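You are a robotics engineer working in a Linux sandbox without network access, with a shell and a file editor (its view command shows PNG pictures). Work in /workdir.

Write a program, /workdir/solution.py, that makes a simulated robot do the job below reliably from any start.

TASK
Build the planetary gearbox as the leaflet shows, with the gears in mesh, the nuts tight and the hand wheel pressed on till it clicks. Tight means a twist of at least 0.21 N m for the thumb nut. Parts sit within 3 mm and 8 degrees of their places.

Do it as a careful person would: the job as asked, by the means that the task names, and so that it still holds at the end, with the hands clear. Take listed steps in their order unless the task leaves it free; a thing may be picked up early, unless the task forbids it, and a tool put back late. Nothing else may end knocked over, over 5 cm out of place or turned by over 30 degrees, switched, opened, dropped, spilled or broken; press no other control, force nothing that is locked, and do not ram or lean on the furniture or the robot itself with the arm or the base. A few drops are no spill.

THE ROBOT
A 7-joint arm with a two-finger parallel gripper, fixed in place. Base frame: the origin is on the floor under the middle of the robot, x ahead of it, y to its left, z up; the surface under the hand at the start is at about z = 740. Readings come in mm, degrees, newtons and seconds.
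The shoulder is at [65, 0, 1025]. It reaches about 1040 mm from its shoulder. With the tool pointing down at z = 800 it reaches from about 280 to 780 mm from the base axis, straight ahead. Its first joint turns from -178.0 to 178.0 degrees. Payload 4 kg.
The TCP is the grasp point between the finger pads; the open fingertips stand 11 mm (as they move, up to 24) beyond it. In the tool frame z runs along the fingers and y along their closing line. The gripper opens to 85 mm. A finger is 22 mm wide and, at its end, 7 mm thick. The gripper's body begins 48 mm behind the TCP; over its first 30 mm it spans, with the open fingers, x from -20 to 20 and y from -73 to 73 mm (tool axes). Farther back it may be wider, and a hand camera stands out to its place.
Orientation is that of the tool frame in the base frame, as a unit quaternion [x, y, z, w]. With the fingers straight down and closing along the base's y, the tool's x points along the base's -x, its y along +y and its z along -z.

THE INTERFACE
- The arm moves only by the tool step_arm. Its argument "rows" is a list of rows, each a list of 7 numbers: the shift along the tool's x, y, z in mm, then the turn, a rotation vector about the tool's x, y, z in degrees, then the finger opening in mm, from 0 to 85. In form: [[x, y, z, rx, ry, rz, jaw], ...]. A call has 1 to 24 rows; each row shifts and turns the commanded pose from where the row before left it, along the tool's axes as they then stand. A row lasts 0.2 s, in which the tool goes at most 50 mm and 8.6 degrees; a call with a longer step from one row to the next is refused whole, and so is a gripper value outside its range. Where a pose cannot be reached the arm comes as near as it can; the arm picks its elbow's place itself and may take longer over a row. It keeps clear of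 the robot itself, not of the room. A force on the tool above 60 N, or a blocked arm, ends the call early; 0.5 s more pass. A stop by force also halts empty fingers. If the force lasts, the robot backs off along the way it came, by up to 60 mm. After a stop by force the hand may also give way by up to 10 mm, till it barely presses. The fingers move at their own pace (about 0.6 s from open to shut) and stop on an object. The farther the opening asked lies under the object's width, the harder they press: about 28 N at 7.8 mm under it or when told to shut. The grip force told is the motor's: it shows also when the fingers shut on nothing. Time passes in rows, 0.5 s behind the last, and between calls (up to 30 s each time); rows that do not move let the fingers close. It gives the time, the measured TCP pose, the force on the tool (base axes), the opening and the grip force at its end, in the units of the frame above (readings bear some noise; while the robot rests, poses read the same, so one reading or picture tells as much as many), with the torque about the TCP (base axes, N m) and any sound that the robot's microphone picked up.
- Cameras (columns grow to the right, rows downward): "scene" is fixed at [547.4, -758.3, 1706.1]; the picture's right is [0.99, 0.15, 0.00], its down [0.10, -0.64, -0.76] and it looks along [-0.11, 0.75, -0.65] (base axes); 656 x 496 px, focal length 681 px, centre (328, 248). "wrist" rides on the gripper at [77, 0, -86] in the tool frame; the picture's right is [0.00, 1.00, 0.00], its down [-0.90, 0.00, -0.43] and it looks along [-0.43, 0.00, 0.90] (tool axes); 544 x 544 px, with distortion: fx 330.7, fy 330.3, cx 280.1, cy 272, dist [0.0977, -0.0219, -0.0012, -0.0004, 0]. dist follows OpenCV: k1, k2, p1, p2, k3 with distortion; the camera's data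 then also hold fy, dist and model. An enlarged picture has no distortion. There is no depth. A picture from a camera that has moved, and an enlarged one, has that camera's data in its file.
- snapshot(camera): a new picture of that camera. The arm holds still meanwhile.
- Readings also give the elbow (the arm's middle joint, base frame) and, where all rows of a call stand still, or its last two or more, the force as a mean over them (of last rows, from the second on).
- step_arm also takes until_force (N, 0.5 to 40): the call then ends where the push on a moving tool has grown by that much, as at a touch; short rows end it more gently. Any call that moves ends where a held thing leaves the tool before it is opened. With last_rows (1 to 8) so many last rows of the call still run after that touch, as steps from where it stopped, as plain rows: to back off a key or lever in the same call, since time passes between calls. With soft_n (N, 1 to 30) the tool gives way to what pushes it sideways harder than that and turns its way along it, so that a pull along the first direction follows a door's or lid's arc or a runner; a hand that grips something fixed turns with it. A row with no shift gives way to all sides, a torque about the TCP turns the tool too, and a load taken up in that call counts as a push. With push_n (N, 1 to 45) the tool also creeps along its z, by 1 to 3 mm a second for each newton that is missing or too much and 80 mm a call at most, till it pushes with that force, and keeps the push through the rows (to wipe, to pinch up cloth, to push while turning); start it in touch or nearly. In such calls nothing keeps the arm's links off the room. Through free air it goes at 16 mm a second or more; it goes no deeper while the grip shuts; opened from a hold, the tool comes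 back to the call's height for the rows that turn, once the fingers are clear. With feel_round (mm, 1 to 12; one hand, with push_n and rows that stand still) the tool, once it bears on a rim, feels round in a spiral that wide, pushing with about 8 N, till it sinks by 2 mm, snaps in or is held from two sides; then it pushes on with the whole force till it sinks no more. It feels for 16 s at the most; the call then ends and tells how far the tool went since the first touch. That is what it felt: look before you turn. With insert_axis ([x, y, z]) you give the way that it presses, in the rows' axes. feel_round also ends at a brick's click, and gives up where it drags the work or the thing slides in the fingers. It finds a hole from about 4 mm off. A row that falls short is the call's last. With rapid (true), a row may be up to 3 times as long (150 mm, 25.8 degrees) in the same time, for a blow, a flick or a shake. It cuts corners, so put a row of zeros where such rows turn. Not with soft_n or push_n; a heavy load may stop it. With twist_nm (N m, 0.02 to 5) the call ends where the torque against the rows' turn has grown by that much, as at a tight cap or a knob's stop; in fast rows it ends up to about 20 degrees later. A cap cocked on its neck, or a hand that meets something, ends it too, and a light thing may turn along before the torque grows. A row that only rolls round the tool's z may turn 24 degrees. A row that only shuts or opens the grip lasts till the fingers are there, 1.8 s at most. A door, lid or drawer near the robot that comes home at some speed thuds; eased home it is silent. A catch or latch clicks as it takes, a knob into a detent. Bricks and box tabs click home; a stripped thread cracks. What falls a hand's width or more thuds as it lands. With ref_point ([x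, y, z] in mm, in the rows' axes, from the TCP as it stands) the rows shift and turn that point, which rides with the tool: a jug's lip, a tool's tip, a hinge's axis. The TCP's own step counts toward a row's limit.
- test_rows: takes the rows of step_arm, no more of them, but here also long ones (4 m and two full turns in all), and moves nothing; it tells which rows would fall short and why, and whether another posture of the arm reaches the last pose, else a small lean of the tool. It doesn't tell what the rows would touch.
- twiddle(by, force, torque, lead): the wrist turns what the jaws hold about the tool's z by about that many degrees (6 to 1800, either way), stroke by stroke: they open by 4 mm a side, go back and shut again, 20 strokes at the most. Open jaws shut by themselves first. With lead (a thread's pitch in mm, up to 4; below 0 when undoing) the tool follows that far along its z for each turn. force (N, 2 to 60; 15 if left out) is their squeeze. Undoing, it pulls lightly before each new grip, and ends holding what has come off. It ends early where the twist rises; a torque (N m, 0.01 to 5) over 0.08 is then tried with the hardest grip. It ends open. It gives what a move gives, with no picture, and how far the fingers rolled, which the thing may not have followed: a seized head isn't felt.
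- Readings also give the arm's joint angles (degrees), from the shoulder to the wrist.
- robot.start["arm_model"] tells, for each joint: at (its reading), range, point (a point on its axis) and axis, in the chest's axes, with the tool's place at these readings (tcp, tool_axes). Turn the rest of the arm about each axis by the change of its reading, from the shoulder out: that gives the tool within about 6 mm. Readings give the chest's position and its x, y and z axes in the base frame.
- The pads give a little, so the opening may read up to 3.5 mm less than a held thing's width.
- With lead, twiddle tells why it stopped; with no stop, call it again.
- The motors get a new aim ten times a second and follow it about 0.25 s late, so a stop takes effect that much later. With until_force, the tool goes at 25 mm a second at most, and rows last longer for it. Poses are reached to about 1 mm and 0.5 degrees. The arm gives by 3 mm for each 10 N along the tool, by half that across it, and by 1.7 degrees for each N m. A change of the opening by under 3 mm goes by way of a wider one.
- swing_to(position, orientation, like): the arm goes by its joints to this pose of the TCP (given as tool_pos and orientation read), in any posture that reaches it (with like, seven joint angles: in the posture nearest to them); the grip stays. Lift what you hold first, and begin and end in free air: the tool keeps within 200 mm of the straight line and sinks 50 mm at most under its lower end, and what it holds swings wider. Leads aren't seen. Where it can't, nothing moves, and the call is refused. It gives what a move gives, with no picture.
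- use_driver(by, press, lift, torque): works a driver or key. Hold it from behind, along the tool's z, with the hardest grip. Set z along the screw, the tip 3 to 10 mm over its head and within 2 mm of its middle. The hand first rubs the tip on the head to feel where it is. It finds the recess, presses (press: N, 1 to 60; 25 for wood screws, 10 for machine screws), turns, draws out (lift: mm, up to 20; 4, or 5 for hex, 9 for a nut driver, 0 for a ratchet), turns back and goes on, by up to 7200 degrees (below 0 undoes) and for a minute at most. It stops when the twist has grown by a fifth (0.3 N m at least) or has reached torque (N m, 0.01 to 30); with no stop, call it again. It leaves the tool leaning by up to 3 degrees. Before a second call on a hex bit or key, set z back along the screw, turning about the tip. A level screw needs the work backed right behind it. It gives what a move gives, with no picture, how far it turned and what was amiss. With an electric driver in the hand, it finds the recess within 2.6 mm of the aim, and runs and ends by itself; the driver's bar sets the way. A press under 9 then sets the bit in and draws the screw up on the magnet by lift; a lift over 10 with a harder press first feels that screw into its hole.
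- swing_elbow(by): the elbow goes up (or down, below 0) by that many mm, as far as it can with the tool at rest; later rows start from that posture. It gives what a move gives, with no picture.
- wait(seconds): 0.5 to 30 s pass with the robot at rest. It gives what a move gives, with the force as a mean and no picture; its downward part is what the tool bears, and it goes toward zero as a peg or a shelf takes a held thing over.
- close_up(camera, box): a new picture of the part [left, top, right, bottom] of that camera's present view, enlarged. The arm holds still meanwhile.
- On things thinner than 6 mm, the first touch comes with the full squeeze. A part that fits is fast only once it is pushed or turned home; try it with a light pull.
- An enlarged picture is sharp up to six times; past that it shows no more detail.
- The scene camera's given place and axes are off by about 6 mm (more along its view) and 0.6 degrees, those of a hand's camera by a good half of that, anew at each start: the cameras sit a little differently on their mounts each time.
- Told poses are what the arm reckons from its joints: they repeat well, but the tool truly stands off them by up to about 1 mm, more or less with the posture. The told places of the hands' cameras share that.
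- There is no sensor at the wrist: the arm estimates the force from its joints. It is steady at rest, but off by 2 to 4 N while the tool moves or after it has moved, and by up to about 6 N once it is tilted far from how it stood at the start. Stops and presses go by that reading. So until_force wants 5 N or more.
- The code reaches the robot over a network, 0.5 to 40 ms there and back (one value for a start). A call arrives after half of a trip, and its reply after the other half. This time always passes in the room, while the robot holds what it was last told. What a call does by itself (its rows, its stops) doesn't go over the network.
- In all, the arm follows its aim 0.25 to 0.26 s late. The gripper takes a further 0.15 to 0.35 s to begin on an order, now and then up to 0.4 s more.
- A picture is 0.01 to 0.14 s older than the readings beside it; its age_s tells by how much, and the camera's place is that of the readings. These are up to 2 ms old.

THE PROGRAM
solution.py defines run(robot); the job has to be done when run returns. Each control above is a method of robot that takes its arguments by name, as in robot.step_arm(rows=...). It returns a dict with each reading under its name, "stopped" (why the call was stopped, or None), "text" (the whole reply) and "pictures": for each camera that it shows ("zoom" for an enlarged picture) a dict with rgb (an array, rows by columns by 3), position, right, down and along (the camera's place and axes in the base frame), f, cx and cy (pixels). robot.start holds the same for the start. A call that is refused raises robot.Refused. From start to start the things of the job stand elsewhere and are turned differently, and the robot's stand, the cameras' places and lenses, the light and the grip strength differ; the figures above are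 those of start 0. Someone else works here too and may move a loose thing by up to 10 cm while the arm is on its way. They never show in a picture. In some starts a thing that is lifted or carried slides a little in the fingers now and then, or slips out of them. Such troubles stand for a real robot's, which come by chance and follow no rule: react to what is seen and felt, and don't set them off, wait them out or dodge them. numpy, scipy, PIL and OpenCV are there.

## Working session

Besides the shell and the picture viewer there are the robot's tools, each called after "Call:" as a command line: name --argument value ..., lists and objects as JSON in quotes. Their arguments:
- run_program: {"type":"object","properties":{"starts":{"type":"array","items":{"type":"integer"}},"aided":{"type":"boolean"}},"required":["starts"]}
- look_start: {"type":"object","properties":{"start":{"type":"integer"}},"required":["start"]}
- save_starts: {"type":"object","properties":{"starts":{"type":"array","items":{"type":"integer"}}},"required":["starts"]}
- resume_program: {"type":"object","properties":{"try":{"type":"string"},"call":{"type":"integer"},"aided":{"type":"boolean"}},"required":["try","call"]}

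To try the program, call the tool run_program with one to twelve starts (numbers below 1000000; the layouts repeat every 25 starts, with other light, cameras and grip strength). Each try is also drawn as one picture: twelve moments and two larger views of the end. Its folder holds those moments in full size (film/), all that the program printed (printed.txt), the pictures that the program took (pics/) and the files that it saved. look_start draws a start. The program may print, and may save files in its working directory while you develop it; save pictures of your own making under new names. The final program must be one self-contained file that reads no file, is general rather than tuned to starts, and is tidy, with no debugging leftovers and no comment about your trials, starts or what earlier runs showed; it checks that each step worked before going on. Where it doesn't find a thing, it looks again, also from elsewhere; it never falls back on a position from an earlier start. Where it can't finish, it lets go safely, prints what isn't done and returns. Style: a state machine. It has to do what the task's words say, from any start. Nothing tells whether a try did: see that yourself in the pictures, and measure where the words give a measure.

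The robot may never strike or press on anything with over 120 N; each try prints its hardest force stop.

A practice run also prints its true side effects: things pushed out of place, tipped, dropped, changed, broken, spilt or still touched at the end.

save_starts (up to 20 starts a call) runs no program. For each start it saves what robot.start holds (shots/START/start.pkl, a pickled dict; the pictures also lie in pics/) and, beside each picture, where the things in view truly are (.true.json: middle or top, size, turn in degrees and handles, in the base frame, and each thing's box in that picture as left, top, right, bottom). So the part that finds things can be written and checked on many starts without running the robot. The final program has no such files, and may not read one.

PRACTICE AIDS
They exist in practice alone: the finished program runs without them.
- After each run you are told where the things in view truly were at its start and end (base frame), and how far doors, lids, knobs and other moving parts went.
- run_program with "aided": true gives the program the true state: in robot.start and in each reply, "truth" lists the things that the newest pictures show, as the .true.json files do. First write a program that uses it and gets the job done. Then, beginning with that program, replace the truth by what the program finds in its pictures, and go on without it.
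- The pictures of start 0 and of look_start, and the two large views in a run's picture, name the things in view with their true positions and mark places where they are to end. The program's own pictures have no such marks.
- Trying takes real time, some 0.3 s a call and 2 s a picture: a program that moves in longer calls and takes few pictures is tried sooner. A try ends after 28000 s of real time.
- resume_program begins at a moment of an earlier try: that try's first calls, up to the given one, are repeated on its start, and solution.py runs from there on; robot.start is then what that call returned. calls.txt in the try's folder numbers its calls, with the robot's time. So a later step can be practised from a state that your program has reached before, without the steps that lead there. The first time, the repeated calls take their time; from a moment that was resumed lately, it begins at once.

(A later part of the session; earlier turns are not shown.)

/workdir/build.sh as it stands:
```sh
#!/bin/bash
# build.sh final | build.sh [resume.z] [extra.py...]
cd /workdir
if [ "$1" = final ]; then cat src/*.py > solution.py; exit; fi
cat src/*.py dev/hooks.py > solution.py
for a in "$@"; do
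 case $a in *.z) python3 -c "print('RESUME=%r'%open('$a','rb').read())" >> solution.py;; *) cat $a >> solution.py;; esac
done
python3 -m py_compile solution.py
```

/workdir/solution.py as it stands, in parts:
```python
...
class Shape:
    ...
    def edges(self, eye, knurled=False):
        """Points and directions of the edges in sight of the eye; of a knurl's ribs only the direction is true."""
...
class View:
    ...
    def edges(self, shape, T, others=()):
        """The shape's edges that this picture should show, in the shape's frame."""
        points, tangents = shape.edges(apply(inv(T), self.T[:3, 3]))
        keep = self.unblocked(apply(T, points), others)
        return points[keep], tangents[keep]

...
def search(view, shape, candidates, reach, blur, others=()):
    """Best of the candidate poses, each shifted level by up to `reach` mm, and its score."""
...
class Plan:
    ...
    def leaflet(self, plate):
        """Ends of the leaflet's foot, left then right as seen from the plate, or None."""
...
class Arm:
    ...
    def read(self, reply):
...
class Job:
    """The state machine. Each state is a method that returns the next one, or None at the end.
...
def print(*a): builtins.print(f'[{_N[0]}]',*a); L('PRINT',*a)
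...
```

Call:
run_program --starts '[151,175,177,180,181,183,184,186]' --aided true

```text
start 151: the program ran to its end; ended at 1473 s after 655 calls; force stops 0; side effects: none; picture: runs/028_start151/film.png
truly, at the start (base frame, mm): planet carrier middle [285.0, 330.0, 759.0], turned -94.0 degrees; ring gear middle [339.0, 604.0, 748.0], turned 148.0 degrees; sun gear middle [142.0, 567.0, 773.0], turned 74.0 degrees; bearing bridge middle [667.0, 251.0, 744.0], turned 39.0 degrees; planet gear middle [212.0, 470.0, 755.0], turned 154.0 degrees; planet bush middle [762.0, 160.0, 755.0], turned 18.0 degrees; spacer middle [293.0, 216.0, 750.0], turned -178.0 degrees; planet gear middle [29.0, 559.0, 755.0], turned 135.0 degrees; planet bush middle [623.0, 2.0, 755.0], turned -87.0 degrees; spacer middle [221.0, 397.0, 750.0], turned 107.0 degrees; planet gear middle [205.0, 756.0, 755.0], turned 64.0 degrees; planet bush middle [640.0, -104.0, 755.0], turned 144.0 degrees; spacer middle [573.0, -86.0, 750.0], turned -151.0 degrees; thumb nut middle [823.0, 63.0, 747.0], turned 30.0 degrees; thumb nut middle [560.0, 12.0, 747.0], turned 3.0 degrees; thumb nut middle [412.0, 117.0, 747.0], turned 55.0 degrees
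truly, at the end (base frame, mm): planet carrier middle [444.0, 313.0, 771.0], turned 75.0 degrees; ring gear middle [461.0, 308.0, 769.0], turned 75.0 degrees; sun gear middle [452.0, 311.0, 795.0], turned 1.0 degrees; bearing bridge middle [471.0, 307.0, 802.0], turned 75.0 degrees; planet gear middle [418.0, 320.0, 776.0], turned 74.0 degrees; planet bush middle [477.0, 336.0, 776.0], turned 46.0 degrees; spacer middle [400.0, 259.0, 787.0], turned 180.0 degrees; planet gear middle [462.0, 276.0, 776.0], turned 134.0 degrees; planet bush middle [462.0, 276.0, 776.0], turned -12.0 degrees; planet gear middle [478.0, 337.0, 776.0], turned 14.0 degrees; planet bush middle [418.0, 320.0, 776.0], turned 163.0 degrees; spacer middle [524.0, 292.0, 787.0], turned -22.0 degrees; thumb nut middle [524.0, 292.0, 813.0], turned 151.0 degrees; thumb nut middle [433.0, 383.0, 813.0], turned -86.0 degrees; thumb nut middle [400.0, 259.0, 813.0], turned 60.0 degrees; hand wheel middle [452.0, 312.0, 827.0], turned 74.0 degrees
[61] planet carrier: test drop
[70] planet carrier: not seen standing there
[402] spacer: slipped from the fingers
[411] spacer: not seen standing there
[655] the gearbox is built

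start 175: the program ran to its end; ended at 1512 s after 682 calls; force stops 0; side effects: none; picture: runs/028_start175/film.png
truly, at the start (base frame, mm): planet carrier middle [272.0, 249.0, 759.0], turned 28.0 degrees; ring gear middle [218.0, 629.0, 748.0], turned 100.0 degrees; sun gear middle [-80.0, 690.0, 773.0], turned 26.0 degrees; bearing bridge middle [625.0, 336.0, 744.0], turned 137.0 degrees; planet gear middle [102.0, 446.0, 755.0], turned -49.0 degrees; planet bush middle [531.0, -20.0, 755.0], turned -143.0 degrees; spacer middle [389.0, 268.0, 750.0], turned 162.0 degrees; planet gear middle [163.0, 399.0, 755.0], turned 108.0 degrees; planet bush middle [593.0, 170.0, 755.0], turned 98.0 degrees; spacer middle [230.0, 344.0, 750.0], turned 84.0 degrees; planet gear middle [110.0, 783.0, 755.0], turned -163.0 degrees; planet bush middle [653.0, -55.0, 755.0], turned -126.0 degrees; spacer middle [511.0, 399.0, 750.0], turned 176.0 degrees; thumb nut middle [368.0, 167.0, 747.0], turned -41.0 degrees; thumb nut middle [714.0, 125.0, 747.0], turned 35.0 degrees; thumb nut middle [417.0, 221.0, 747.0], turned -63.0 degrees
truly, at the end (base frame, mm): planet carrier middle [349.0, 409.0, 771.0], turned -165.0 degrees; ring gear middle [356.0, 415.0, 769.0], turned 75.0 degrees; sun gear middle [347.0, 417.0, 795.0], turned 32.0 degrees; bearing bridge middle [342.0, 435.0, 802.0], turned -165.0 degrees; planet gear middle [311.0, 427.0, 776.0], turned -136.0 degrees; planet bush middle [311.0, 427.0, 776.0], turned -129.0 degrees; spacer middle [327.0, 489.0, 787.0], turned -159.0 degrees; planet gear middle [356.0, 383.0, 776.0], turned 104.0 degrees; planet bush middle [372.0, 444.0, 776.0], turned 147.0 degrees; spacer middle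 [294.0, 365.0, 787.0], turned 60.0 degrees; planet gear middle [372.0, 444.0, 776.0], turned 165.0 degrees; planet bush middle [356.0, 383.0, 776.0], turned -36.0 degrees; thumb nut middle [294.0, 365.0, 813.0], turned -44.0 degrees; thumb nut middle [418.0, 398.0, 813.0], turned 159.0 degrees; thumb nut middle [327.0, 489.0, 813.0], turned -176.0 degrees; hand wheel middle [347.0, 417.0, 827.0], turned 21.0 degrees
[69] planet carrier: test drop
[314] sun gear: test drop
[623] hand wheel: test drop
[682] the gearbox is built

start 177: the program ran to its end; ended at 1390 s after 605 calls; force stops 0; side effects: none; picture: runs/028_start177/film.png
truly, at the start (base frame, mm): planet carrier middle [280.0, 667.0, 759.0], turned -8.0 degrees; ring gear middle [86.0, 610.0, 748.0], turned -46.0 degrees; sun gear middle [248.0, 844.0, 773.0], turned 7.0 degrees; bearing bridge middle [496.0, 307.0, 744.0], turned 58.0 degrees; planet gear middle [-27.0, 713.0, 755.0], turned 169.0 degrees; planet bush middle [305.0, 238.0, 755.0], turned 139.0 degrees; spacer middle [396.0, 592.0, 750.0], turned -103.0 degrees; planet gear middle [-105.0, 652.0, 755.0], turned -50.0 degrees; planet bush middle [615.0, 23.0, 755.0], turned 78.0 degrees; spacer middle [338.0, 310.0, 750.0], turned -32.0 degrees; planet gear middle [130.0, 395.0, 755.0], turned -171.0 degrees; planet bush middle [262.0, 323.0, 755.0], turned 103.0 degrees; spacer middle [418.0, 203.0, 750.0], turned 125.0 degrees; thumb nut middle [537.0, 30.0, 747.0], turned -15.0 degrees; thumb nut middle [464.0, 27.0, 747.0], turned 2.0 degrees; thumb nut middle [404.0, 114.0, 747.0], turned -121.0 degrees
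truly, at the end (base frame, mm): planet carrier middle [302.0, 455.0, 771.0], turned 76.0 degrees; ring gear middle [304.0, 446.0, 769.0], turned -45.0 degrees; sun gear middle [311.0, 453.0, 795.0], turned 3.0 degrees; bearing bridge middle [329.0, 448.0, 802.0], turned 75.0 degrees; planet gear middle [336.0, 479.0, 776.0], turned 134.0 degrees; planet bush middle [321.0, 418.0, 776.0], turned -176.0 degrees; planet gear middle [276.0, 462.0, 776.0], turned -137.0 degrees; planet bush middle [336.0, 479.0, 776.0], turned 148.0 degrees; spacer middle [259.0, 401.0, 787.0], turned -35.0 degrees; planet gear middle [321.0, 418.0, 776.0], turned -166.0 degrees; planet bush middle [277.0, 462.0, 776.0], turned 76.0 degrees; spacer middle [383.0, 434.0, 787.0], turned -174.0 degrees; thumb nut middle [382.0, 434.0, 813.0], turned 109.0 degrees; thumb nut middle [292.0, 524.0, 813.0], turned -90.0 degrees; thumb nut middle [259.0, 400.0, 813.0], turned -111.0 degrees; hand wheel middle [311.0, 453.0, 827.0], turned 13.0 degrees
[208] planet gear: not under the hand
[571] hand wheel: test drop
[605] the gearbox is built

start 180: the program ran to its end; ended at 1444 s after 635 calls; force stops 0; side effects: none; picture: runs/028_start180/film.png
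truly, at the start (base frame, mm): planet carrier middle [139.0, 493.0, 759.0], turned 12.0 degrees; ring gear middle [263.0, 639.0, 748.0], turned -149.0 degrees; sun gear middle [-4.0, 574.0, 773.0], turned 14.0 degrees; bearing bridge middle [653.0, 348.0, 744.0], turned -4.0 degrees; planet gear middle [145.0, 867.0, 755.0], turned -13.0 degrees; planet bush middle [624.0, 64.0, 755.0], turned -95.0 degrees; spacer middle [207.0, 400.0, 750.0], turned -135.0 degrees; planet gear middle [59.0, 748.0, 755.0], turned 168.0 degrees; planet bush middle [487.0, 552.0, 755.0], turned -57.0 degrees; spacer middle [487.0, 318.0, 750.0], turned -78.0 degrees; planet gear middle [54.0, 654.0, 755.0], turned -49.0 degrees; planet bush middle [527.0, 92.0, 755.0], turned -56.0 degrees; spacer middle [511.0, 140.0, 750.0], turned 113.0 degrees; thumb nut middle [448.0, 124.0, 747.0], turned 36.0 degrees; thumb nut middle [690.0, 134.0, 747.0], turned -179.0 degrees; thumb nut middle [527.0, 514.0, 747.0], turned -32.0 degrees
truly, at the end (base frame, mm): planet carrier middle [373.0, 455.0, 771.0], turned 76.0 degrees; ring gear middle [379.0, 462.0, 769.0], turned -165.0 degrees; sun gear middle [382.0, 453.0, 795.0], turned 4.0 degrees; bearing bridge middle [369.0, 440.0, 802.0], turned -45.0 degrees; planet gear middle [407.0, 479.0, 776.0], turned -47.0 degrees; planet bush middle [391.0, 418.0, 776.0], turned -15.0 degrees; planet gear middle [346.0, 461.0, 776.0], turned 73.0 degrees; planet bush middle [407.0, 479.0, 776.0], turned -48.0 degrees; spacer middle [454.0, 434.0, 787.0], turned -34.0 degrees; planet gear middle [392.0, 418.0, 776.0], turned -47.0 degrees; planet bush middle [347.0, 461.0, 776.0], turned -46.0 degrees; spacer middle [330.0, 400.0, 787.0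], turned 152.0 degrees; thumb nut middle [330.0, 400.0, 813.0], turned 42.0 degrees; thumb nut middle [453.0, 433.0, 813.0], turned 5.0 degrees; thumb nut middle [363.0, 524.0, 813.0], turned 147.0 degrees; hand wheel middle [382.0, 453.0, 827.0], turned -93.0 degrees
[67] planet carrier: test drop
[537] thumb nut: test drop
[635] the gearbox is built

start 181: the program ran to its end; ended at 1422 s after 609 calls; force stops 0; side effects: none; picture: runs/028_start181/film.png
truly, at the start (base frame, mm): planet carrier middle [99.0, 575.0, 759.0], turned 33.0 degrees; ring gear middle [268.0, 657.0, 748.0], turned -54.0 degrees; sun gear middle [15.0, 759.0, 773.0], turned 53.0 degrees; bearing bridge middle [575.0, 291.0, 744.0], turned -69.0 degrees; planet gear middle [210.0, 372.0, 755.0], turned -49.0 degrees; planet bush middle [458.0, 139.0, 755.0], turned 94.0 degrees; spacer middle [720.0, 195.0, 750.0], turned 102.0 degrees; planet gear middle [177.0, 481.0, 755.0], turned -3.0 degrees; planet bush middle [492.0, 552.0, 755.0], turned 129.0 degrees; spacer middle [297.0, 262.0, 750.0], turned 168.0 degrees; planet gear middle [-42.0, 620.0, 755.0], turned 85.0 degrees; planet bush middle [291.0, 350.0, 755.0], turned -128.0 degrees; spacer middle [333.0, 302.0, 750.0], turned -107.0 degrees; thumb nut middle [432.0, 192.0, 747.0], turned 122.0 degrees; thumb nut middle [632.0, 107.0, 747.0], turned 153.0 degrees; thumb nut middle [558.0, 129.0, 747.0], turned -8.0 degrees
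truly, at the end (base frame, mm): planet carrier middle [373.0, 455.0, 771.0], turned 76.0 degrees; ring gear middle [380.0, 461.0, 769.0], turned -165.0 degrees; sun gear middle [382.0, 453.0, 795.0], turned 35.0 degrees; bearing bridge middle [369.0, 440.0, 802.0], turned -45.0 degrees; planet gear middle [392.0, 418.0, 776.0], turned 44.0 degrees; planet bush middle [392.0, 418.0, 776.0], turned 160.0 degrees; spacer middle [454.0, 434.0, 787.0], turned 172.0 degrees; planet gear middle [346.0, 461.0, 776.0], turned -77.0 degrees; planet bush middle [407.0, 478.0, 776.0], turned 106.0 degrees; spacer middle [329.0, 400.0, 787.0], turned 166.0 degrees; planet gear middle [407.0, 478.0, 776.0], turned 42.0 degrees; planet bush middle [347.0, 461.0, 776.0], turned -165.0 degrees; thumb nut middle [330.0, 400.0, 813.0], turned 110.0 degrees; thumb nut middle [453.0, 433.0, 813.0], turned -89.0 degrees; thumb nut middle [363.0, 524.0, 813.0], turned -120.0 degrees; hand wheel middle [382.0, 453.0, 827.0], turned 163.0 degrees
[61] planet carrier: test drop
[234] planet gear: test drop
[574] hand wheel: test drop
[609] the gearbox is built

start 183: the program ran to its end; ended at 1685 s after 848 calls; force stops 0; side effects: none; picture: runs/028_start183/film.png
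truly, at the start (base frame, mm): planet carrier middle [118.0, 443.0, 759.0], turned 83.0 degrees; ring gear middle [244.0, 651.0, 748.0], turned -135.0 degrees; sun gear middle [310.0, 527.0, 773.0], turned -9.0 degrees; bearing bridge middle [836.0, 256.0, 744.0], turned -70.0 degrees; planet gear middle [400.0, 258.0, 755.0], turned -22.0 degrees; planet bush middle [547.0, 344.0, 755.0], turned 130.0 degrees; spacer middle [421.0, 165.0, 750.0], turned -139.0 degrees; planet gear middle [127.0, 720.0, 755.0], turned 58.0 degrees; planet bush middle [689.0, 282.0, 755.0], turned 148.0 degrees; spacer middle [298.0, 309.0, 750.0], turned 33.0 degrees; planet gear middle [-7.0, 658.0, 755.0], turned 35.0 degrees; planet bush middle [530.0, 43.0, 755.0], turned -116.0 degrees; spacer middle [722.0, 182.0, 750.0], turned -177.0 degrees; thumb nut middle [768.0, 46.0, 747.0], turned 89.0 degrees; thumb nut middle [591.0, 22.0, 747.0], turned -47.0 degrees; thumb nut middle [502.0, 140.0, 747.0], turned -27.0 degrees
truly, at the end (base frame, mm): planet carrier middle [408.0, 420.0, 771.0], turned 75.0 degrees; ring gear middle [414.0, 426.0, 769.0], turned -165.0 degrees; sun gear middle [417.0, 417.0, 795.0], turned 1.0 degrees; bearing bridge middle [404.0, 404.0, 802.0], turned -45.0 degrees; planet gear middle [426.0, 383.0, 776.0], turned 14.0 degrees; planet bush middle [427.0, 383.0, 776.0], turned -170.0 degrees; planet gear middle [442.0, 443.0, 776.0], turned 45.0 degrees; planet bush middle [442.0, 443.0, 776.0], turned -173.0 degrees; spacer middle [365.0, 365.0, 787.0], turned 36.0 degrees; planet gear middle [382.0, 426.0, 776.0], turned -46.0 degrees; planet bush middle [382.0, 426.0, 776.0], turned -116.0 degrees; spacer middle [489.0, 398.0, 787.0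], turned -115.0 degrees; thumb nut middle [489.0, 398.0, 813.0], turned -142.0 degrees; thumb nut middle [398.0, 489.0, 813.0], turned -134.0 degrees; thumb nut middle [365.0, 365.0, 813.0], turned -29.0 degrees; hand wheel middle [417.0, 417.0, 826.0], turned 111.0 degrees
[72] planet carrier: test drop
[259] planet gear: slipped from the fingers
[328] sun gear: test drop
[462] bearing bridge: slipped from the fingers
[812] hand wheel: test drop
[848] the gearbox is built

start 184: the program ran to its end; ended at 1528 s after 691 calls; force stops 0; side effects: none; picture: runs/028_start184/film.png
truly, at the start (base frame, mm): planet carrier middle [152.0, 492.0, 759.0], turned 51.0 degrees; ring gear middle [281.0, 600.0, 748.0], turned -23.0 degrees; sun gear middle [222.0, 778.0, 773.0], turned -90.0 degrees; bearing bridge middle [570.0, 264.0, 744.0], turned -125.0 degrees; planet gear middle [49.0, 508.0, 755.0], turned 34.0 degrees; planet bush middle [503.0, 101.0, 755.0], turned 79.0 degrees; spacer middle [591.0, 70.0, 750.0], turned 101.0 degrees; planet gear middle [136.0, 699.0, 755.0], turned -11.0 degrees; planet bush middle [521.0, 525.0, 755.0], turned 47.0 degrees; spacer middle [235.0, 348.0, 750.0], turned -138.0 degrees; planet gear middle [49.0, 610.0, 755.0], turned 79.0 degrees; planet bush middle [368.0, 246.0, 755.0], turned -145.0 degrees; spacer middle [644.0, 99.0, 750.0], turned 23.0 degrees; thumb nut middle [469.0, 192.0, 747.0], turned 87.0 degrees; thumb nut middle [709.0, 135.0, 747.0], turned 118.0 degrees; thumb nut middle [806.0, 188.0, 747.0], turned -140.0 degrees
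truly, at the end (base frame, mm): planet carrier middle [409.0, 420.0, 771.0], turned 75.0 degrees; ring gear middle [410.0, 411.0, 769.0], turned -45.0 degrees; sun gear middle [418.0, 417.0, 795.0], turned -90.0 degrees; bearing bridge middle [413.0, 435.0, 802.0], turned -165.0 degrees; planet gear middle [427.0, 383.0, 776.0], turned 15.0 degrees; planet bush middle [427.0, 383.0, 776.0], turned -154.0 degrees; spacer middle [365.0, 365.0, 787.0], turned 145.0 degrees; planet gear middle [443.0, 443.0, 776.0], turned -46.0 degrees; planet bush middle [443.0, 443.0, 776.0], turned 52.0 degrees; planet gear middle [383.0, 427.0, 776.0], turned -16.0 degrees; planet bush middle [383.0, 427.0, 776.0], turned -162.0 degrees; spacer middle [489.0, 398.0, 787.0], turned 88.0 degrees; thumb nut middle [365.0, 365.0, 813.0], turned 80.0 degrees; thumb nut middle [489.0, 398.0, 813.0], turned -114.0 degrees; thumb nut middle [398.0, 489.0, 813.0], turned 123.0 degrees; hand wheel middle [417.0, 418.0, 827.0], turned 39.0 degrees
[67] planet carrier: test drop
[76] planet carrier: not seen standing there
[168] planet bush: test drop
[454] bearing bridge: test drop
[656] hand wheel: test drop
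[691] the gearbox is built

start 186: the program ran to its end; ended at 1579 s after 719 calls; force stops 0; side effects: none; picture: runs/028_start186/film.png
truly, at the start (base frame, mm): planet carrier middle [187.0, 496.0, 759.0], turned 67.0 degrees; ring gear middle [320.0, 584.0, 748.0], turned 53.0 degrees; sun gear middle [206.0, 692.0, 773.0], turned -62.0 degrees; bearing bridge middle [621.0, 183.0, 744.0], turned -4.0 degrees; planet gear middle [177.0, 338.0, 755.0], turned 101.0 degrees; planet bush middle [660.0, 327.0, 755.0], turned 162.0 degrees; spacer middle [419.0, 129.0, 750.0], turned -107.0 degrees; planet gear middle [63.0, 585.0, 755.0], turned 170.0 degrees; planet bush middle [479.0, 134.0, 755.0], turned -118.0 degrees; spacer middle [559.0, 10.0, 750.0], turned -97.0 degrees; planet gear middle [122.0, 624.0, 755.0], turned -137.0 degrees; planet bush middle [309.0, 278.0, 755.0], turned 178.0 degrees; spacer middle [276.0, 396.0, 750.0], turned -100.0 degrees; thumb nut middle [777.0, 10.0, 747.0], turned 0.0 degrees; thumb nut middle [847.0, 223.0, 747.0], turned -115.0 degrees; thumb nut middle [523.0, 46.0, 747.0], turned -152.0 degrees
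truly, at the end (base frame, mm): planet carrier middle [459.0, 389.0, 771.0], turned -44.0 degrees; ring gear middle [462.0, 380.0, 769.0], turned 75.0 degrees; sun gear middle [453.0, 382.0, 795.0], turned -85.0 degrees; bearing bridge middle [470.0, 377.0, 802.0], turned 75.0 degrees; planet gear middle [462.0, 348.0, 776.0], turned 102.0 degrees; planet bush middle [477.0, 408.0, 776.0], turned 176.0 degrees; spacer middle [400.0, 330.0, 787.0], turned 6.0 degrees; planet gear middle [418.0, 391.0, 776.0], turned 72.0 degrees; planet bush middle [418.0, 391.0, 776.0], turned -134.0 degrees; spacer middle [524.0, 363.0, 787.0], turned -26.0 degrees; planet gear middle [477.0, 408.0, 776.0], turned 164.0 degrees; planet bush middle [462.0, 348.0, 776.0], turned 45.0 degrees; thumb nut middle [524.0, 363.0, 813.0], turned 140.0 degrees; thumb nut middle [433.0, 453.0, 813.0], turned 136.0 degrees; thumb nut middle [400.0, 330.0, 813.0], turned -142.0 degrees; hand wheel middle [453.0, 383.0, 827.0], turned 168.0 degrees
[66] planet carrier: slipped from the fingers
[108] planet bush: slipped from the fingers
[321] sun gear: not under the hand
[456] bearing bridge: test drop
[666] hand wheel: test drop
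[684] hand wheel: slipped from the fingers
[719] the gearbox is built
```

```bash
cd /workdir && cp -r src src_v28 && ./build.sh final && python3 - <<'E'
import ast,re,collections
s=open('solution.py').read(); t=ast.parse(s)
words=collections.Counter(re.findall(r'[A-Za-z_]\w*',s))
names=set()
for n in ast.walk(t):
    if isinstance(n,(ast.FunctionDef,ast.ClassDef)): names.add(n.name)
    if isinstance(n,ast.Name) and isinstance(n.ctx,ast.Store): names.add(n.id)
    if isinstance(n,ast.Attribute) and isinstance(n.ctx,ast.Store): names.add(n.attr)
    if isinstance(n,ast.alias): names.add(n.asname or n.name)
    if isinstance(n,ast.arg): names.add(n.arg)
print('once:',[n for n in names if words[n]<2])
for f in ast.walk(t):
    if isinstance(f,ast.FunctionDef):
        st={n.id for n in ast.walk(f) if isinstance(n,ast.Name) and isinstance(n.ctx,ast.Store)}|{a.arg for a in f.args.args}
        ld={n.id for n in ast.walk(f) if isinstance(n,ast.Name) and isinstance(n.ctx,ast.Load)}
        u=st-ld-{'_','self'}
        if u: print(f.name,u)
print([l for l in s.splitlines() if re.search(r'open\(|truth|pickle|trial|debug|start \d|earlier|print\(',l)])
E
sed -n 1,90p src/10_geom.py
```

```text
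once: []
['    def in_the_open(self, spot):', '            found += [(paint, spot) for spot, _ in spots if self.in_the_open(spot)]', '        seen = [thing for thing in seen if self.in_the_open(thing.middle())]', '        print(f"{self.step.part.name}: {why}")', '        print("not done: " + ", ".join(left) if left else "the gearbox is built")']
import itertools
import math

import cv2
import numpy as np
from scipy.optimize import least_squares, linear_sum_assignment
from scipy.spatial.transform import Rotation

# ---------------------------------------------------------------- poses


def pose(x=0.0, y=0.0, z=0.0, yaw=0.0):
    """Rigid transform: a turn about z, then a shift."""
    c, s = math.cos(math.radians(yaw)), math.sin(math.radians(yaw))
    return np.array([[c, -s, 0, x], [s, c, 0, y], [0, 0, 1, z], [0, 0, 0, 1.0]])


def twist(six):
    """Rigid transform from a shift and a rotation vector in degrees; also for a stack of them."""
    six = np.asarray(six, float)
    T = np.tile(np.eye(4), (*six.shape[:-1], 1, 1))
    T.reshape(-1, 4, 4)[:, :3, :3] = Rotation.from_rotvec(np.radians(six[..., 3:6]).reshape(-1, 3)).as_matrix()
    T[..., :3, 3] = six[..., :3]
    return T


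def untwist(T):
    return np.r_[T[:3, 3], Rotation.from_matrix(T[:3, :3]).as_rotvec(degrees=True)]


def inv(T):
    U = np.eye(4)
    U[:3, :3] = T[:3, :3].T
    U[:3, 3] = -T[:3, :3].T @ T[:3, 3]
    return U


def apply(T, points):
    return np.asarray(points, float) @ T[:3, :3].T + T[:3, 3]


def placed(T, position):
    U = T.copy()
    U[:3, 3] = position
    return U


def raised(T, dz):
    return pose(z=dz) @ T


def blend(A, B, share):
    """The pose that lies this share of the straight way from A to B."""
    return A @ twist(share * untwist(inv(A) @ B))


def yaw_of(T):
    return math.degrees(math.atan2(T[1, 0], T[0, 0]))


def tilt_of(T):
    return math.degrees(math.acos(np.clip(T[2, 2], -1, 1)))


def wrap(angle, period=360.0):
    return (angle + period / 2) % period - period / 2


def polar(radius, angle):
    a = np.radians(angle)
    return np.stack([radius * np.cos(a), radius * np.sin(a)], -1)


def apart(A, B):
    """Level distance between two poses."""
    return float(np.linalg.norm(A[:2, 3] - B[:2, 3]))


def near(points, spot, reach):
    """The points within a level distance of a spot."""
    return points[np.linalg.norm(points[:, :2] - spot[:2], axis=1) < reach]


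def unit(v):
    return v / np.maximum(np.linalg.norm(v, axis=-1, keepdims=True), 1e-9)


DOWN = np.diag([1.0, -1.0, -1.0, 1.0])
```

```bash
cd /workdir && cat src/25_parts.py src/50_find.py
```

```text
# ---------------------------------------------------------------- the gearbox (mm; heights above the table)

TABLE = 740.0
PLATE_TOP, CARRIER_SEAT, GEAR_SEAT, STUD_TOP = 10.0, 12.3, 21.5, 81.0
STUD_CIRCLE, PIN_CIRCLE = 74.0, 36.0
STUDS, PINS = (60, 300, 180), (0, 120, 240)
THREAD_PITCH, TIGHT = 1.25, 0.21


def plate_shape():
    shape = Shape(104, 360, spacing=1.5)
    shape.slab(around([[99.8, 99.8]], 4), 0, PLATE_TOP - 0.2, foot=False)
    for at in around([[87, 87]], 4):
        shape.disc(5.8, PLATE_TOP, PLATE_TOP + 0.9, at, foot=False)
    for at in polar(STUD_CIRCLE, STUDS):
        shape.disc(9, PLATE_TOP, GEAR_SEAT, at)
        shape.disc(3.95, GEAR_SEAT, STUD_TOP, at, bevel=(1, 1.5), foot=False)
    shape.disc(12.2, PLATE_TOP, CARRIER_SEAT - 0.6)
    shape.disc(3.95, CARRIER_SEAT, 34, bevel=(1.2, 1.5), foot=False)
    return shape.finish()


def carrier_shape():
    shape = Shape(47, 120)
    shape.slab(star(18, 11, PIN_CIRCLE), 0, 9)
    for at in polar(PIN_CIRCLE, PINS):
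        shape.disc(4, 9, 38, at, bevel=(1.5, 1.5), foot=False)
    shape.bore(4.25, 9)
    return shape.finish()


def bridge_shape():
    shape = Shape(85, 120, spacing=1.0)
    shape.slab(star(18, 11, STUD_CIRCLE), 0, 9)
    for at in polar(STUD_CIRCLE, PINS):
        shape.bore(4.35, 9, at)
    shape.bore(7.5, 9)
    return shape.finish()


def ring_shape():
    """Its lugs lie at 0, 120 and 240 degrees, each in line with a gap between two teeth."""
    shape = Shape(85, 120, spacing=1.0)
    shape.slab(star(66, 11, STUD_CIRCLE), 0, 16)
    for at in polar(STUD_CIRCLE, PINS):
        shape.bore(4.3, 16, at)
    shape.paint(circle(53), 16, 0, cut=True)
    for root in around(polar(57.2, [-1.5, 1.5]), 36).reshape(36, 2, 2):
        shape.edge(root, 16, closed=False)
    return shape.finish()


def pinion():
    """Twelve teeth, one along x; their ends are pointed, so the full profile spans 3 to 13 mm."""
    shape = Shape(20.5, 30, spacing=0.6)
    flank = np.array([[14.4, 2.1], [16.5, 2.45], [18.5, 1.85], [20.45, 0.75]])
    teeth = around(np.r_[flank * (1, -1), flank[::-1]], 12)
    shape.slab(teeth, 3.1, 13.1, foot=False, top=False)
    shape.slab(circle(14.6), 0, 16.2, foot=False, top=False)
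    for tooth, z in itertools.product(teeth.reshape(12, -1, 2), (3.1, 13.1)):
        shape.edge(tooth, z, closed=False)
    for tip in teeth.reshape(12, -1, 2)[:, 3:5].reshape(-1, 2):
        shape.edge([[*tip, 3.1], [*tip, 13.1]], closed=False)
    for root, z in itertools.product(around(polar(14.6, [9, 21]), 12).reshape(12, 2, 2), (0, 16.2)):
        shape.edge(root, z, closed=False)
    return shape


def planet_shape():
    shape = pinion()
    shape.disc(11.5, 16.2, 29.8)
    shape.bore(7.33, 30, bevel=1.0)
    return shape.finish()


def sun_shape():
    shape = pinion()
    shape.disc(7, 16.2, 55.5, bevel=(1, 1), foot=False)
    shape.disc(5, 55.5, 67, bevel=(1.2, 1.2), foot=False)
    return shape.finish()


def tube_shape(radius, height, bore):
    shape = Shape(radius, spacing=0.4)
    shape.disc(radius, 0.4, height - 0.4)
    shape.bore(bore, height, bevel=0.9)
    return shape.finish()


def nut_shape():
    shape = Shape(14, spacing=0.5)
    shape.disc(7.95, 0.4, 3.9)
    shape.disc(13.65, 3.9, 13.8)
    shape.bore(4.3, 13.8, bevel=0.85)
    shape.knurl = around([[13.65, 0, 7], [13.65, 0, 11]], 72)
    return shape.finish()


def wheel_shape():
    shape = Shape(19.5, spacing=0.6)
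    shape.disc(19.25, 0, 19.3, bevel=(3.05, 3.1))
    return shape.finish()


class Pinch:
    """A line on a part for the pads to bear on. It runs up the z of a frame, along whose y they close."""

    def __init__(self, T, width, length):
        self.T, self.width, self.length = T, width, length

    def tool(self, lean, depth=9.0, rise=0.0):
        """Tool pose, leaning about the closing line, with the fingertips `depth` past the line and `rise` up it."""
        angle = math.radians(abs(lean))
        pivot = twist([0, 0, rise + depth * math.cos(angle) + 11 * math.sin(angle), 0, -lean, 0])
        return self.T @ pivot @ pose(z=fingertip(self.width) - depth) @ DOWN

    def hold(self, tool):
        """How many mm of the line lie between the pads."""
        x, _, z = apply(inv(tool) @ self.T, np.outer(np.arange(0.5, self.length), [0, 0, 1])).T
        return int(((np.abs(x) < 10.6) & (np.abs(z - fingertip(self.width) + 18) < 17.6)).sum())


def all_round(z, width, length, every=15):
    return [Pinch(pose(z=z, yaw=yaw), width, length) for yaw in range(0, 360, every)]


def end_to_end(height):
    return [Pinch(pose(z=height / 2, yaw=yaw) @ twist([0, 0, 0, side, 0, 0]) @ pose(z=-5.5), height, 12)
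            for yaw in range(0, 360, 60) for side in (-90, 90)]


def across_arms(*radii):
    """On each of three arms, with the hub on the camera's side."""
    return [Pinch(pose(yaw=yaw) @ pose(radius, 0, 1.5, 180), 22, 7.5) for yaw in PINS for radius in radii]


def on_ring_wall(*teeth):
    """Over the teeth at these angles either side of each lug."""
    return [Pinch(pose(yaw=lug + way * tooth) @ pose(58.2, 0, 1.5, side), 15.5, 14)
            for lug, way, tooth, side in itertools.product(PINS, (-1, 1), teeth, (-90, 90))]


class Part:
    """A kind of part: its look, the pinches it can be fitted by, and makeshifts for getting it out of a corner."""

    def __init__(self, name, shape, paint, area, pinches, makeshifts=(), reversible=False):
        self.name, self.shape, self.paint, self.area = name, shape, paint, area
        self.pinches, self.makeshifts, self.reversible = pinches, makeshifts, reversible


PLATE = plate_shape()
OVER_TEETH = all_round(3, 41, 10, every=30)
CARRIER = Part("planet carrier", carrier_shape(), "red", (1200, 4500), across_arms(28), across_arms(38))
BUSH = Part("planet bush", tube_shape(7, 30, 4.3), "gold", (50, 700), all_round(9, 14, 21), end_to_end(30), True)
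RING = Part("ring gear", ring_shape(), "grey", (3500, 9500), on_ring_wall(25), on_ring_wall(45, 55), True)
PLANET = Part("planet gear", planet_shape(), "blue", (450, 2000), all_round(17.7, 23, 12), OVER_TEETH + end_to_end(30))
SUN = Part("sun gear", sun_shape(), "gold", (450, 1900), all_round(33, 14, 22), OVER_TEETH + all_round(19, 14, 22))
SPACER = Part("spacer", tube_shape(9, 20, 4.45), "green", (110, 750), all_round(3, 18, 17), end_to_end(20), True)
BRIDGE = Part("bearing bridge", bridge_shape(), "grey", (3000, 8500), across_arms(29), across_arms(48), True)
NUT = Part("thumb nut", nut_shape(), "grey", (220, 1000), all_round(3, 27.5, 11), end_to_end(14))
WHEEL = Part("hand wheel", wheel_shape(), "orange", (500, 2100), all_round(3, 38.5, 13), end_to_end(19.3))
PARTS = (RING, BRIDGE, CARRIER, SUN, PLANET, WHEEL, SPACER, BUSH, NUT)

# For each turn of the carrier: how often a part goes round the hub, and how often it spins besides.
GEARING = {BUSH: (1, -1), PLANET: (1, -3), SUN: (0, 4)}


# ---------------------------------------------------------------- the hand


def fingertip(opening):
    """How far the fingertips stand beyond the TCP; the fingers swing on links."""
    return math.sqrt(57.5 ** 2 - (opening / 2 - 5.7) ** 2) - 33.0


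class Hand:
    """Gripper, wrist and camera as boxes in the tool frame."""

    def __init__(self, opening):
        y, tip = opening / 2, fingertip(opening)
        finger = [(-11, 11, y, y + 7, tip - 38, tip), (-8, 8, y + 7, y + 13, tip - 40, tip - 7),
                  (-19.5, 19.5, y + 0.5, y + 16, tip - 72, tip - 37), (-14, 14, y, y + 31, tip - 58, tip - 44),
                  (-14, 14, y, y / 2 + 48, tip - 72, tip - 58)]
        body = [(-20, 20, -73, 73, -85, -48), (-46, 46, -46, 46, -330, -78), (-66, -38, -25, 25, -135, -78)]
        camera = [(40, 100, -25, 25, -125, -68), (40, 85, -46, 46, -190, -125)]
        mirrored = [(x0, x1, -y1, -y0, z0, z1) for x0, x1, y0, y1, z0, z1 in finger]
        boxes = np.array(finger + mirrored + body + camera, float)
        self.low, self.high = boxes[:, ::2], boxes[:, 1::2]
        self.in_view = 2 * len(finger) + 1
        self.prisms = [(np.array([[x0, y0], [x1, y0], [x1, y1], [x0, y1]]), z0, z1)
                       for x0, x1, y0, y1, z0, z1 in boxes[:self.in_view]]

    def hides(self, points, eye):
        ray = (points - eye)[:, None]
        ray = np.where(np.abs(ray) < 1e-6, 1e-6, ray)
        low, high = (self.low[:self.in_view] - 0.4 - eye) / ray, (self.high[:self.in_view] + 0.4 - eye) / ray
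        enter, leave = np.minimum(low, high).max(2), np.maximum(low, high).min(2)
        return ((enter < leave) & (enter < 1) & (leave > 0)).any(1)

    def clearance(self, tool, points):
        """Least distance from the hand at this pose to any of the points."""
        local = apply(inv(tool), points)
        local = local[(np.abs(local[:, :2]) < 140).all(1) & (local[:, 2] < 60), None]
        outside = np.maximum(np.maximum(self.low - local, local - self.high), 0)
        return float(np.sqrt((outside ** 2).sum(2).min(initial=40.0 ** 2)))

    def descent(self, tool, points):
        """Least distance to any of the points as the hand comes straight down to this pose."""
        room = math.inf
        for dz in (0, 12, 28, 50, 80):
            room = room and min(room, self.clearance(raised(tool, dz), points))
        return room

    def lowest(self, tool):
        down = tool[2, :3]
        return float(tool[2, 3] + np.minimum(self.low * down, self.high * down).sum(1).min())


# ---------------------------------------------------------------- finding things


def tints(view):
    """Per pixel: log red over green, log green over blue, log green."""
    logs = np.log(cv2.GaussianBlur(view.rgb.astype(np.float32), (0, 0), 0.8) + 6)
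    return np.dstack([logs[..., 0] - logs[..., 1], logs[..., 1] - logs[..., 2], logs[..., 1]])


def table_tint(views):
    """The wooden table's tint, against which colours are told apart under any light."""
    pixels = np.concatenate([tints(view)[::4, ::4].reshape(-1, 3) for view in views])
    pixels = pixels[pixels[:, 2] > np.percentile(pixels[:, 2], 90) - 0.8]
    return np.median(pixels[np.abs(pixels[:, 1] - np.percentile(pixels[:, 1], 85)) < 0.08], axis=0)


def paints(view, tint):
    """A mask for each colour."""
    red, yellow, light = np.moveaxis(tints(view) - tint, 2, 0)
    wood = (np.abs(red) < 0.09) & (yellow > -0.13) & (yellow < 0.2) & (light > -1.2)
    return {"wood": wood, "grey": (np.abs(red + 0.12) < 0.15) & (yellow < -0.13) & (yellow > -0.55),
            "red": (red > 0.45) & (yellow < 0.22), "orange": (red > 0.36) & (yellow > 0) & (yellow < 2.2 * red),
            "gold": (yellow > 0.25) & (red > -0.08) & (red < 0.36), "green": (red < -0.3) & (yellow > -0.2),
            "blue": (red < -0.2) & (yellow <= -0.55)}


class Thing:
    """A part at a pose."""

    def __init__(self, part, T, quality=1.0):
        self.part, self.T, self.quality = part, T, quality

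    def body(self):
        return self.part.shape, self.T

    def middle(self):
        return apply(self.T, self.part.shape.middle)

    def points(self):
        return apply(self.T, self.part.shape.skin)

    def standing(self):
        """Whether it stands upright on the table."""
        return tilt_of(self.T) < 4 and self.T[2, 3] < TABLE + 2.5


def blobs(view, mask, area):
    """Table position and size of each of the mask's patches whose size in square mm is within the range."""
    _, _, stats, centres = cv2.connectedComponentsWithStats(mask.astype(np.uint8))
    for count, centre in zip(stats[1:, cv2.CC_STAT_AREA], centres[1:]):
        if count > 12:
            spot = view.ground(centre, TABLE + 12)[0]
            sight = unit(spot - view.T[:3, 3])
            size = count * (sight @ view.T[:3, 2]) / view.pixels_per_mm(spot) ** 2
            if area[0] < size < area[1] and sight[2] < -0.6:
                yield spot, size


def recognise(view, part, spot):
    """The part fitted to what the picture shows near a spot on the table."""
    shape, blur = part.shape, max(0.7, 1.2 / view.pixels_per_mm(spot))
    turn = math.degrees(2.5 * blur / shape.radius)
    candidates = [pose(*spot[:2], TABLE, yaw) for yaw in np.arange(0, shape.period or 1, turn)]
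    T, _ = search(view, shape, candidates, 6 + shape.radius / 7, blur)
    return Thing(part, *refine([view], shape, T, reaches=(2 * blur, blur, 0.4)))


def silhouette(view, shape, T):
    mask = np.zeros(view.size[::-1], np.uint8)
    for outline, z0, z1 in shape.prisms:
        low, high = (np.clip(view.project(apply(T, np.c_[outline, np.full(len(outline), z)])), -4000, 4000)
                     for z in (z0, z1))
        walls = np.stack([low, np.roll(low, 1, 0), np.roll(high, 1, 0), high], 1)
        for polygon in (low, high, *walls):
            cv2.fillPoly(mask, [np.round(polygon * 8).astype(np.int32)], 1, shift=3)
    return mask > 0


def grown(mask, pixels):
    """The mask grown by so many pixels, or shrunk if that is below 0."""
    if pixels < 0:
        return ~grown(~mask, -pixels)
    return cv2.distanceTransform((~mask).astype(np.uint8), cv2.DIST_L2, 5) <= pixels


def covered(view, bodies, margin):
    """Mask of what the hand and the (shape, pose) bodies cover in a picture, grown by a margin in pixels."""
    return grown(np.any([silhouette(view, *body) for body in itertools.chain(bodies, view.blockers)], axis=0), margin)


def spot_things(view, masks, fixtures):
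    """The loose parts that a picture shows upright; fixtures are (shape, pose) of what is not loose."""
    taken, things = covered(view, fixtures, 3), []
    for part in PARTS:
        for spot, size in blobs(view, masks[part.paint] & ~taken, part.area):
            if not view.unblocked(np.c_[circle(0.7 * part.shape.radius, spot[:2]), np.full(72, spot[2])]).all():
                continue
            rivals = [rival for rival in PARTS if rival.paint == part.paint and rival.area[0] < size < rival.area[1]]
            thing = max((recognise(view, rival, spot) for rival in rivals), key=lambda thing: thing.quality)
            body = silhouette(view, *thing.body())
            border = grown(body, 6) & ~grown(body, 3) & ~taken
            if thing.quality > 0.25 and border.any() and masks[part.paint][border].mean() < 0.08:
                things.append(thing)
                taken |= grown(body, 3) & ~masks["wood"]
    return things


class Plan:
    """The survey pictures laid together as a plan of the table."""

    CELL = 4.0

    def __init__(self, views, tint, middle):
        ticks = np.arange(-800, 800, self.CELL)
        self.origin = middle[:2] + ticks[0]
        cells = np.dstack(np.meshgrid(middle[0] + ticks, middle[1] + ticks, TABLE + 5)).reshape(-1, 3)
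        steepest, colours = np.full(len(cells), 0.6), np.zeros((len(cells), 2), bool)
        for view in views:
            steep = unit(view.T[:3, 3] - cells)[:, 2]
            better = steep > steepest
            better[better] = view.unblocked(cells[better])
            column, row = np.round(view.project(cells[better])).astype(int).T
            masks = paints(view, tint)
            colours[better] = np.c_[masks["wood"][row, column], masks["grey"][row, column]]
            steepest[better] = steep[better]
        self.wood, self.grey, self.seen = (m.reshape(len(ticks), -1) for m in (*colours.T, steepest > 0.6))
        tops = self.patches(grown(grown(self.wood, -3), 3))
        self.table = cv2.convexHull(np.concatenate(tops[:1] or [np.zeros((3, 2), np.float32)]))

    def patches(self, mask):
        """Outlines of the mask's patches in base coordinates, the largest first."""
        contours, _ = cv2.findContours(mask.astype(np.uint8), cv2.RETR_EXTERNAL, cv2.CHAIN_APPROX_SIMPLE)
        outlines = [(contour[:, 0] * self.CELL + self.origin).astype(np.float32) for contour in contours]
        return sorted(outlines, key=cv2.contourArea, reverse=True)

    def inside(self, position):
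        """How far a position lies inside the table's edge."""
        return cv2.pointPolygonTest(self.table, (float(position[0]), float(position[1])), True)

    def top_in(self, view):
        """Mask of the table top in a picture, without its very edge."""
        spots = view.ground(np.dstack(np.meshgrid(*map(np.arange, view.size))), TABLE)[:, :2]
        corners = cv2.approxPolyDP(self.table, 6, True)[:, 0]
        on = np.ones(len(spots), bool)
        for corner, (x, y) in zip(corners, unit(np.roll(corners, -1, 0) - corners)):
            on &= (spots - corner) @ [-y, x] > 6
        return on.reshape(view.size[::-1])

    def bulky(self, mask):
        """Outlines of the mask's patches on the table that are too broad to be loose parts."""
        table = np.zeros(mask.shape, np.uint8)
        cv2.fillConvexPoly(table, np.round((self.table[:, 0] - self.origin) / self.CELL).astype(np.int32), 1)
        return self.patches(grown(grown(grown(mask & (table > 0), 2), -12), 10))

    def plate(self):
        """Rough pose of the base plate, up to quarter turns, or None."""
        for outline in self.bulky(self.grey):
            middle, sides, yaw = cv2.minAreaRect(outline)
            if 180 < min(sides) and max(sides) < 235:
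                return pose(*middle, TABLE, yaw)
        return None

    def leaflet(self, plate):
        """Ends of the leaflet's foot, left then right as seen from the plate, or None."""
        for outline in self.bulky(self.seen & ~self.wood):
            if cv2.pointPolygonTest(outline, tuple(map(float, plate[:2, 3])), False) >= 0:
                continue
            corners = cv2.approxPolyDP(cv2.convexHull(outline), 10, True)[:, 0].astype(float)
            sides = [(a, b) for a, b in zip(corners, np.roll(corners, -1, 0))
                     if np.linalg.det([b - a, plate[:2, 3] - a]) < 0]
            left, right = max(sides, key=lambda side: np.linalg.norm(side[1] - side[0]), default=corners[[0, 0]])
            if np.linalg.norm(right - left) > 200:
                way = unit(right - left)
                run = (outline[np.abs((outline - left) @ [-way[1], way[0]]) < 50] - left) @ way
                return left + run.min() * way, left + run.max() * way
        return None


def leaflet_board(left, right):
    """Shape and pose of the leaflet, which rises backward from its foot, and points all over it."""
    width, length, slope = float(np.linalg.norm(right - left)) + 16, 305.0, 60.0
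    shape = Shape(max(width, length))
    shape.slab([(-6, -width / 2), (length, -width / 2), (length, width / 2), (-6, width / 2)], 0, 3)
    way = right - left
    foot = pose(*(left + right) / 2, TABLE, math.degrees(math.atan2(way[0], -way[1])))
    board = foot @ twist([0, 0, 0, 0, -slope, 0])
    face = np.dstack(np.meshgrid(np.linspace(0, length, 21), np.linspace(-width / 2, width / 2, 30), 0.0))
    face = face.reshape(-1, 3)
    return shape.finish(), board, np.r_[apply(board, face), apply(foot, face * [0.65, 1, 0] + [0, 0, 4])]
```

```bash
cd /workdir && python3 - <<'E'
p='src/10_geom.py'; s=open(p).read()
doc='''"""Builds the planetary gearbox of the leaflet.

The parts are found in the wrist camera's pictures by their colour and measured by fitting models of their edges.
Each is lowered onto its seat by feel and looked at before the next is begun. The state machine is the class Job.
"""

'''
if not s.startswith('"""'): open(p,'w').write(doc+s)
E
./build.sh final && python3 -c "
import solution; print('ok', solution.run)" && wc solution.py && md5sum solution.py
```

```text
ok <function run at 0x7fb4eeab1300>
 1959 11318 95124 solution.py
b1d633692547094d11382c55f18aa779  solution.py
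```

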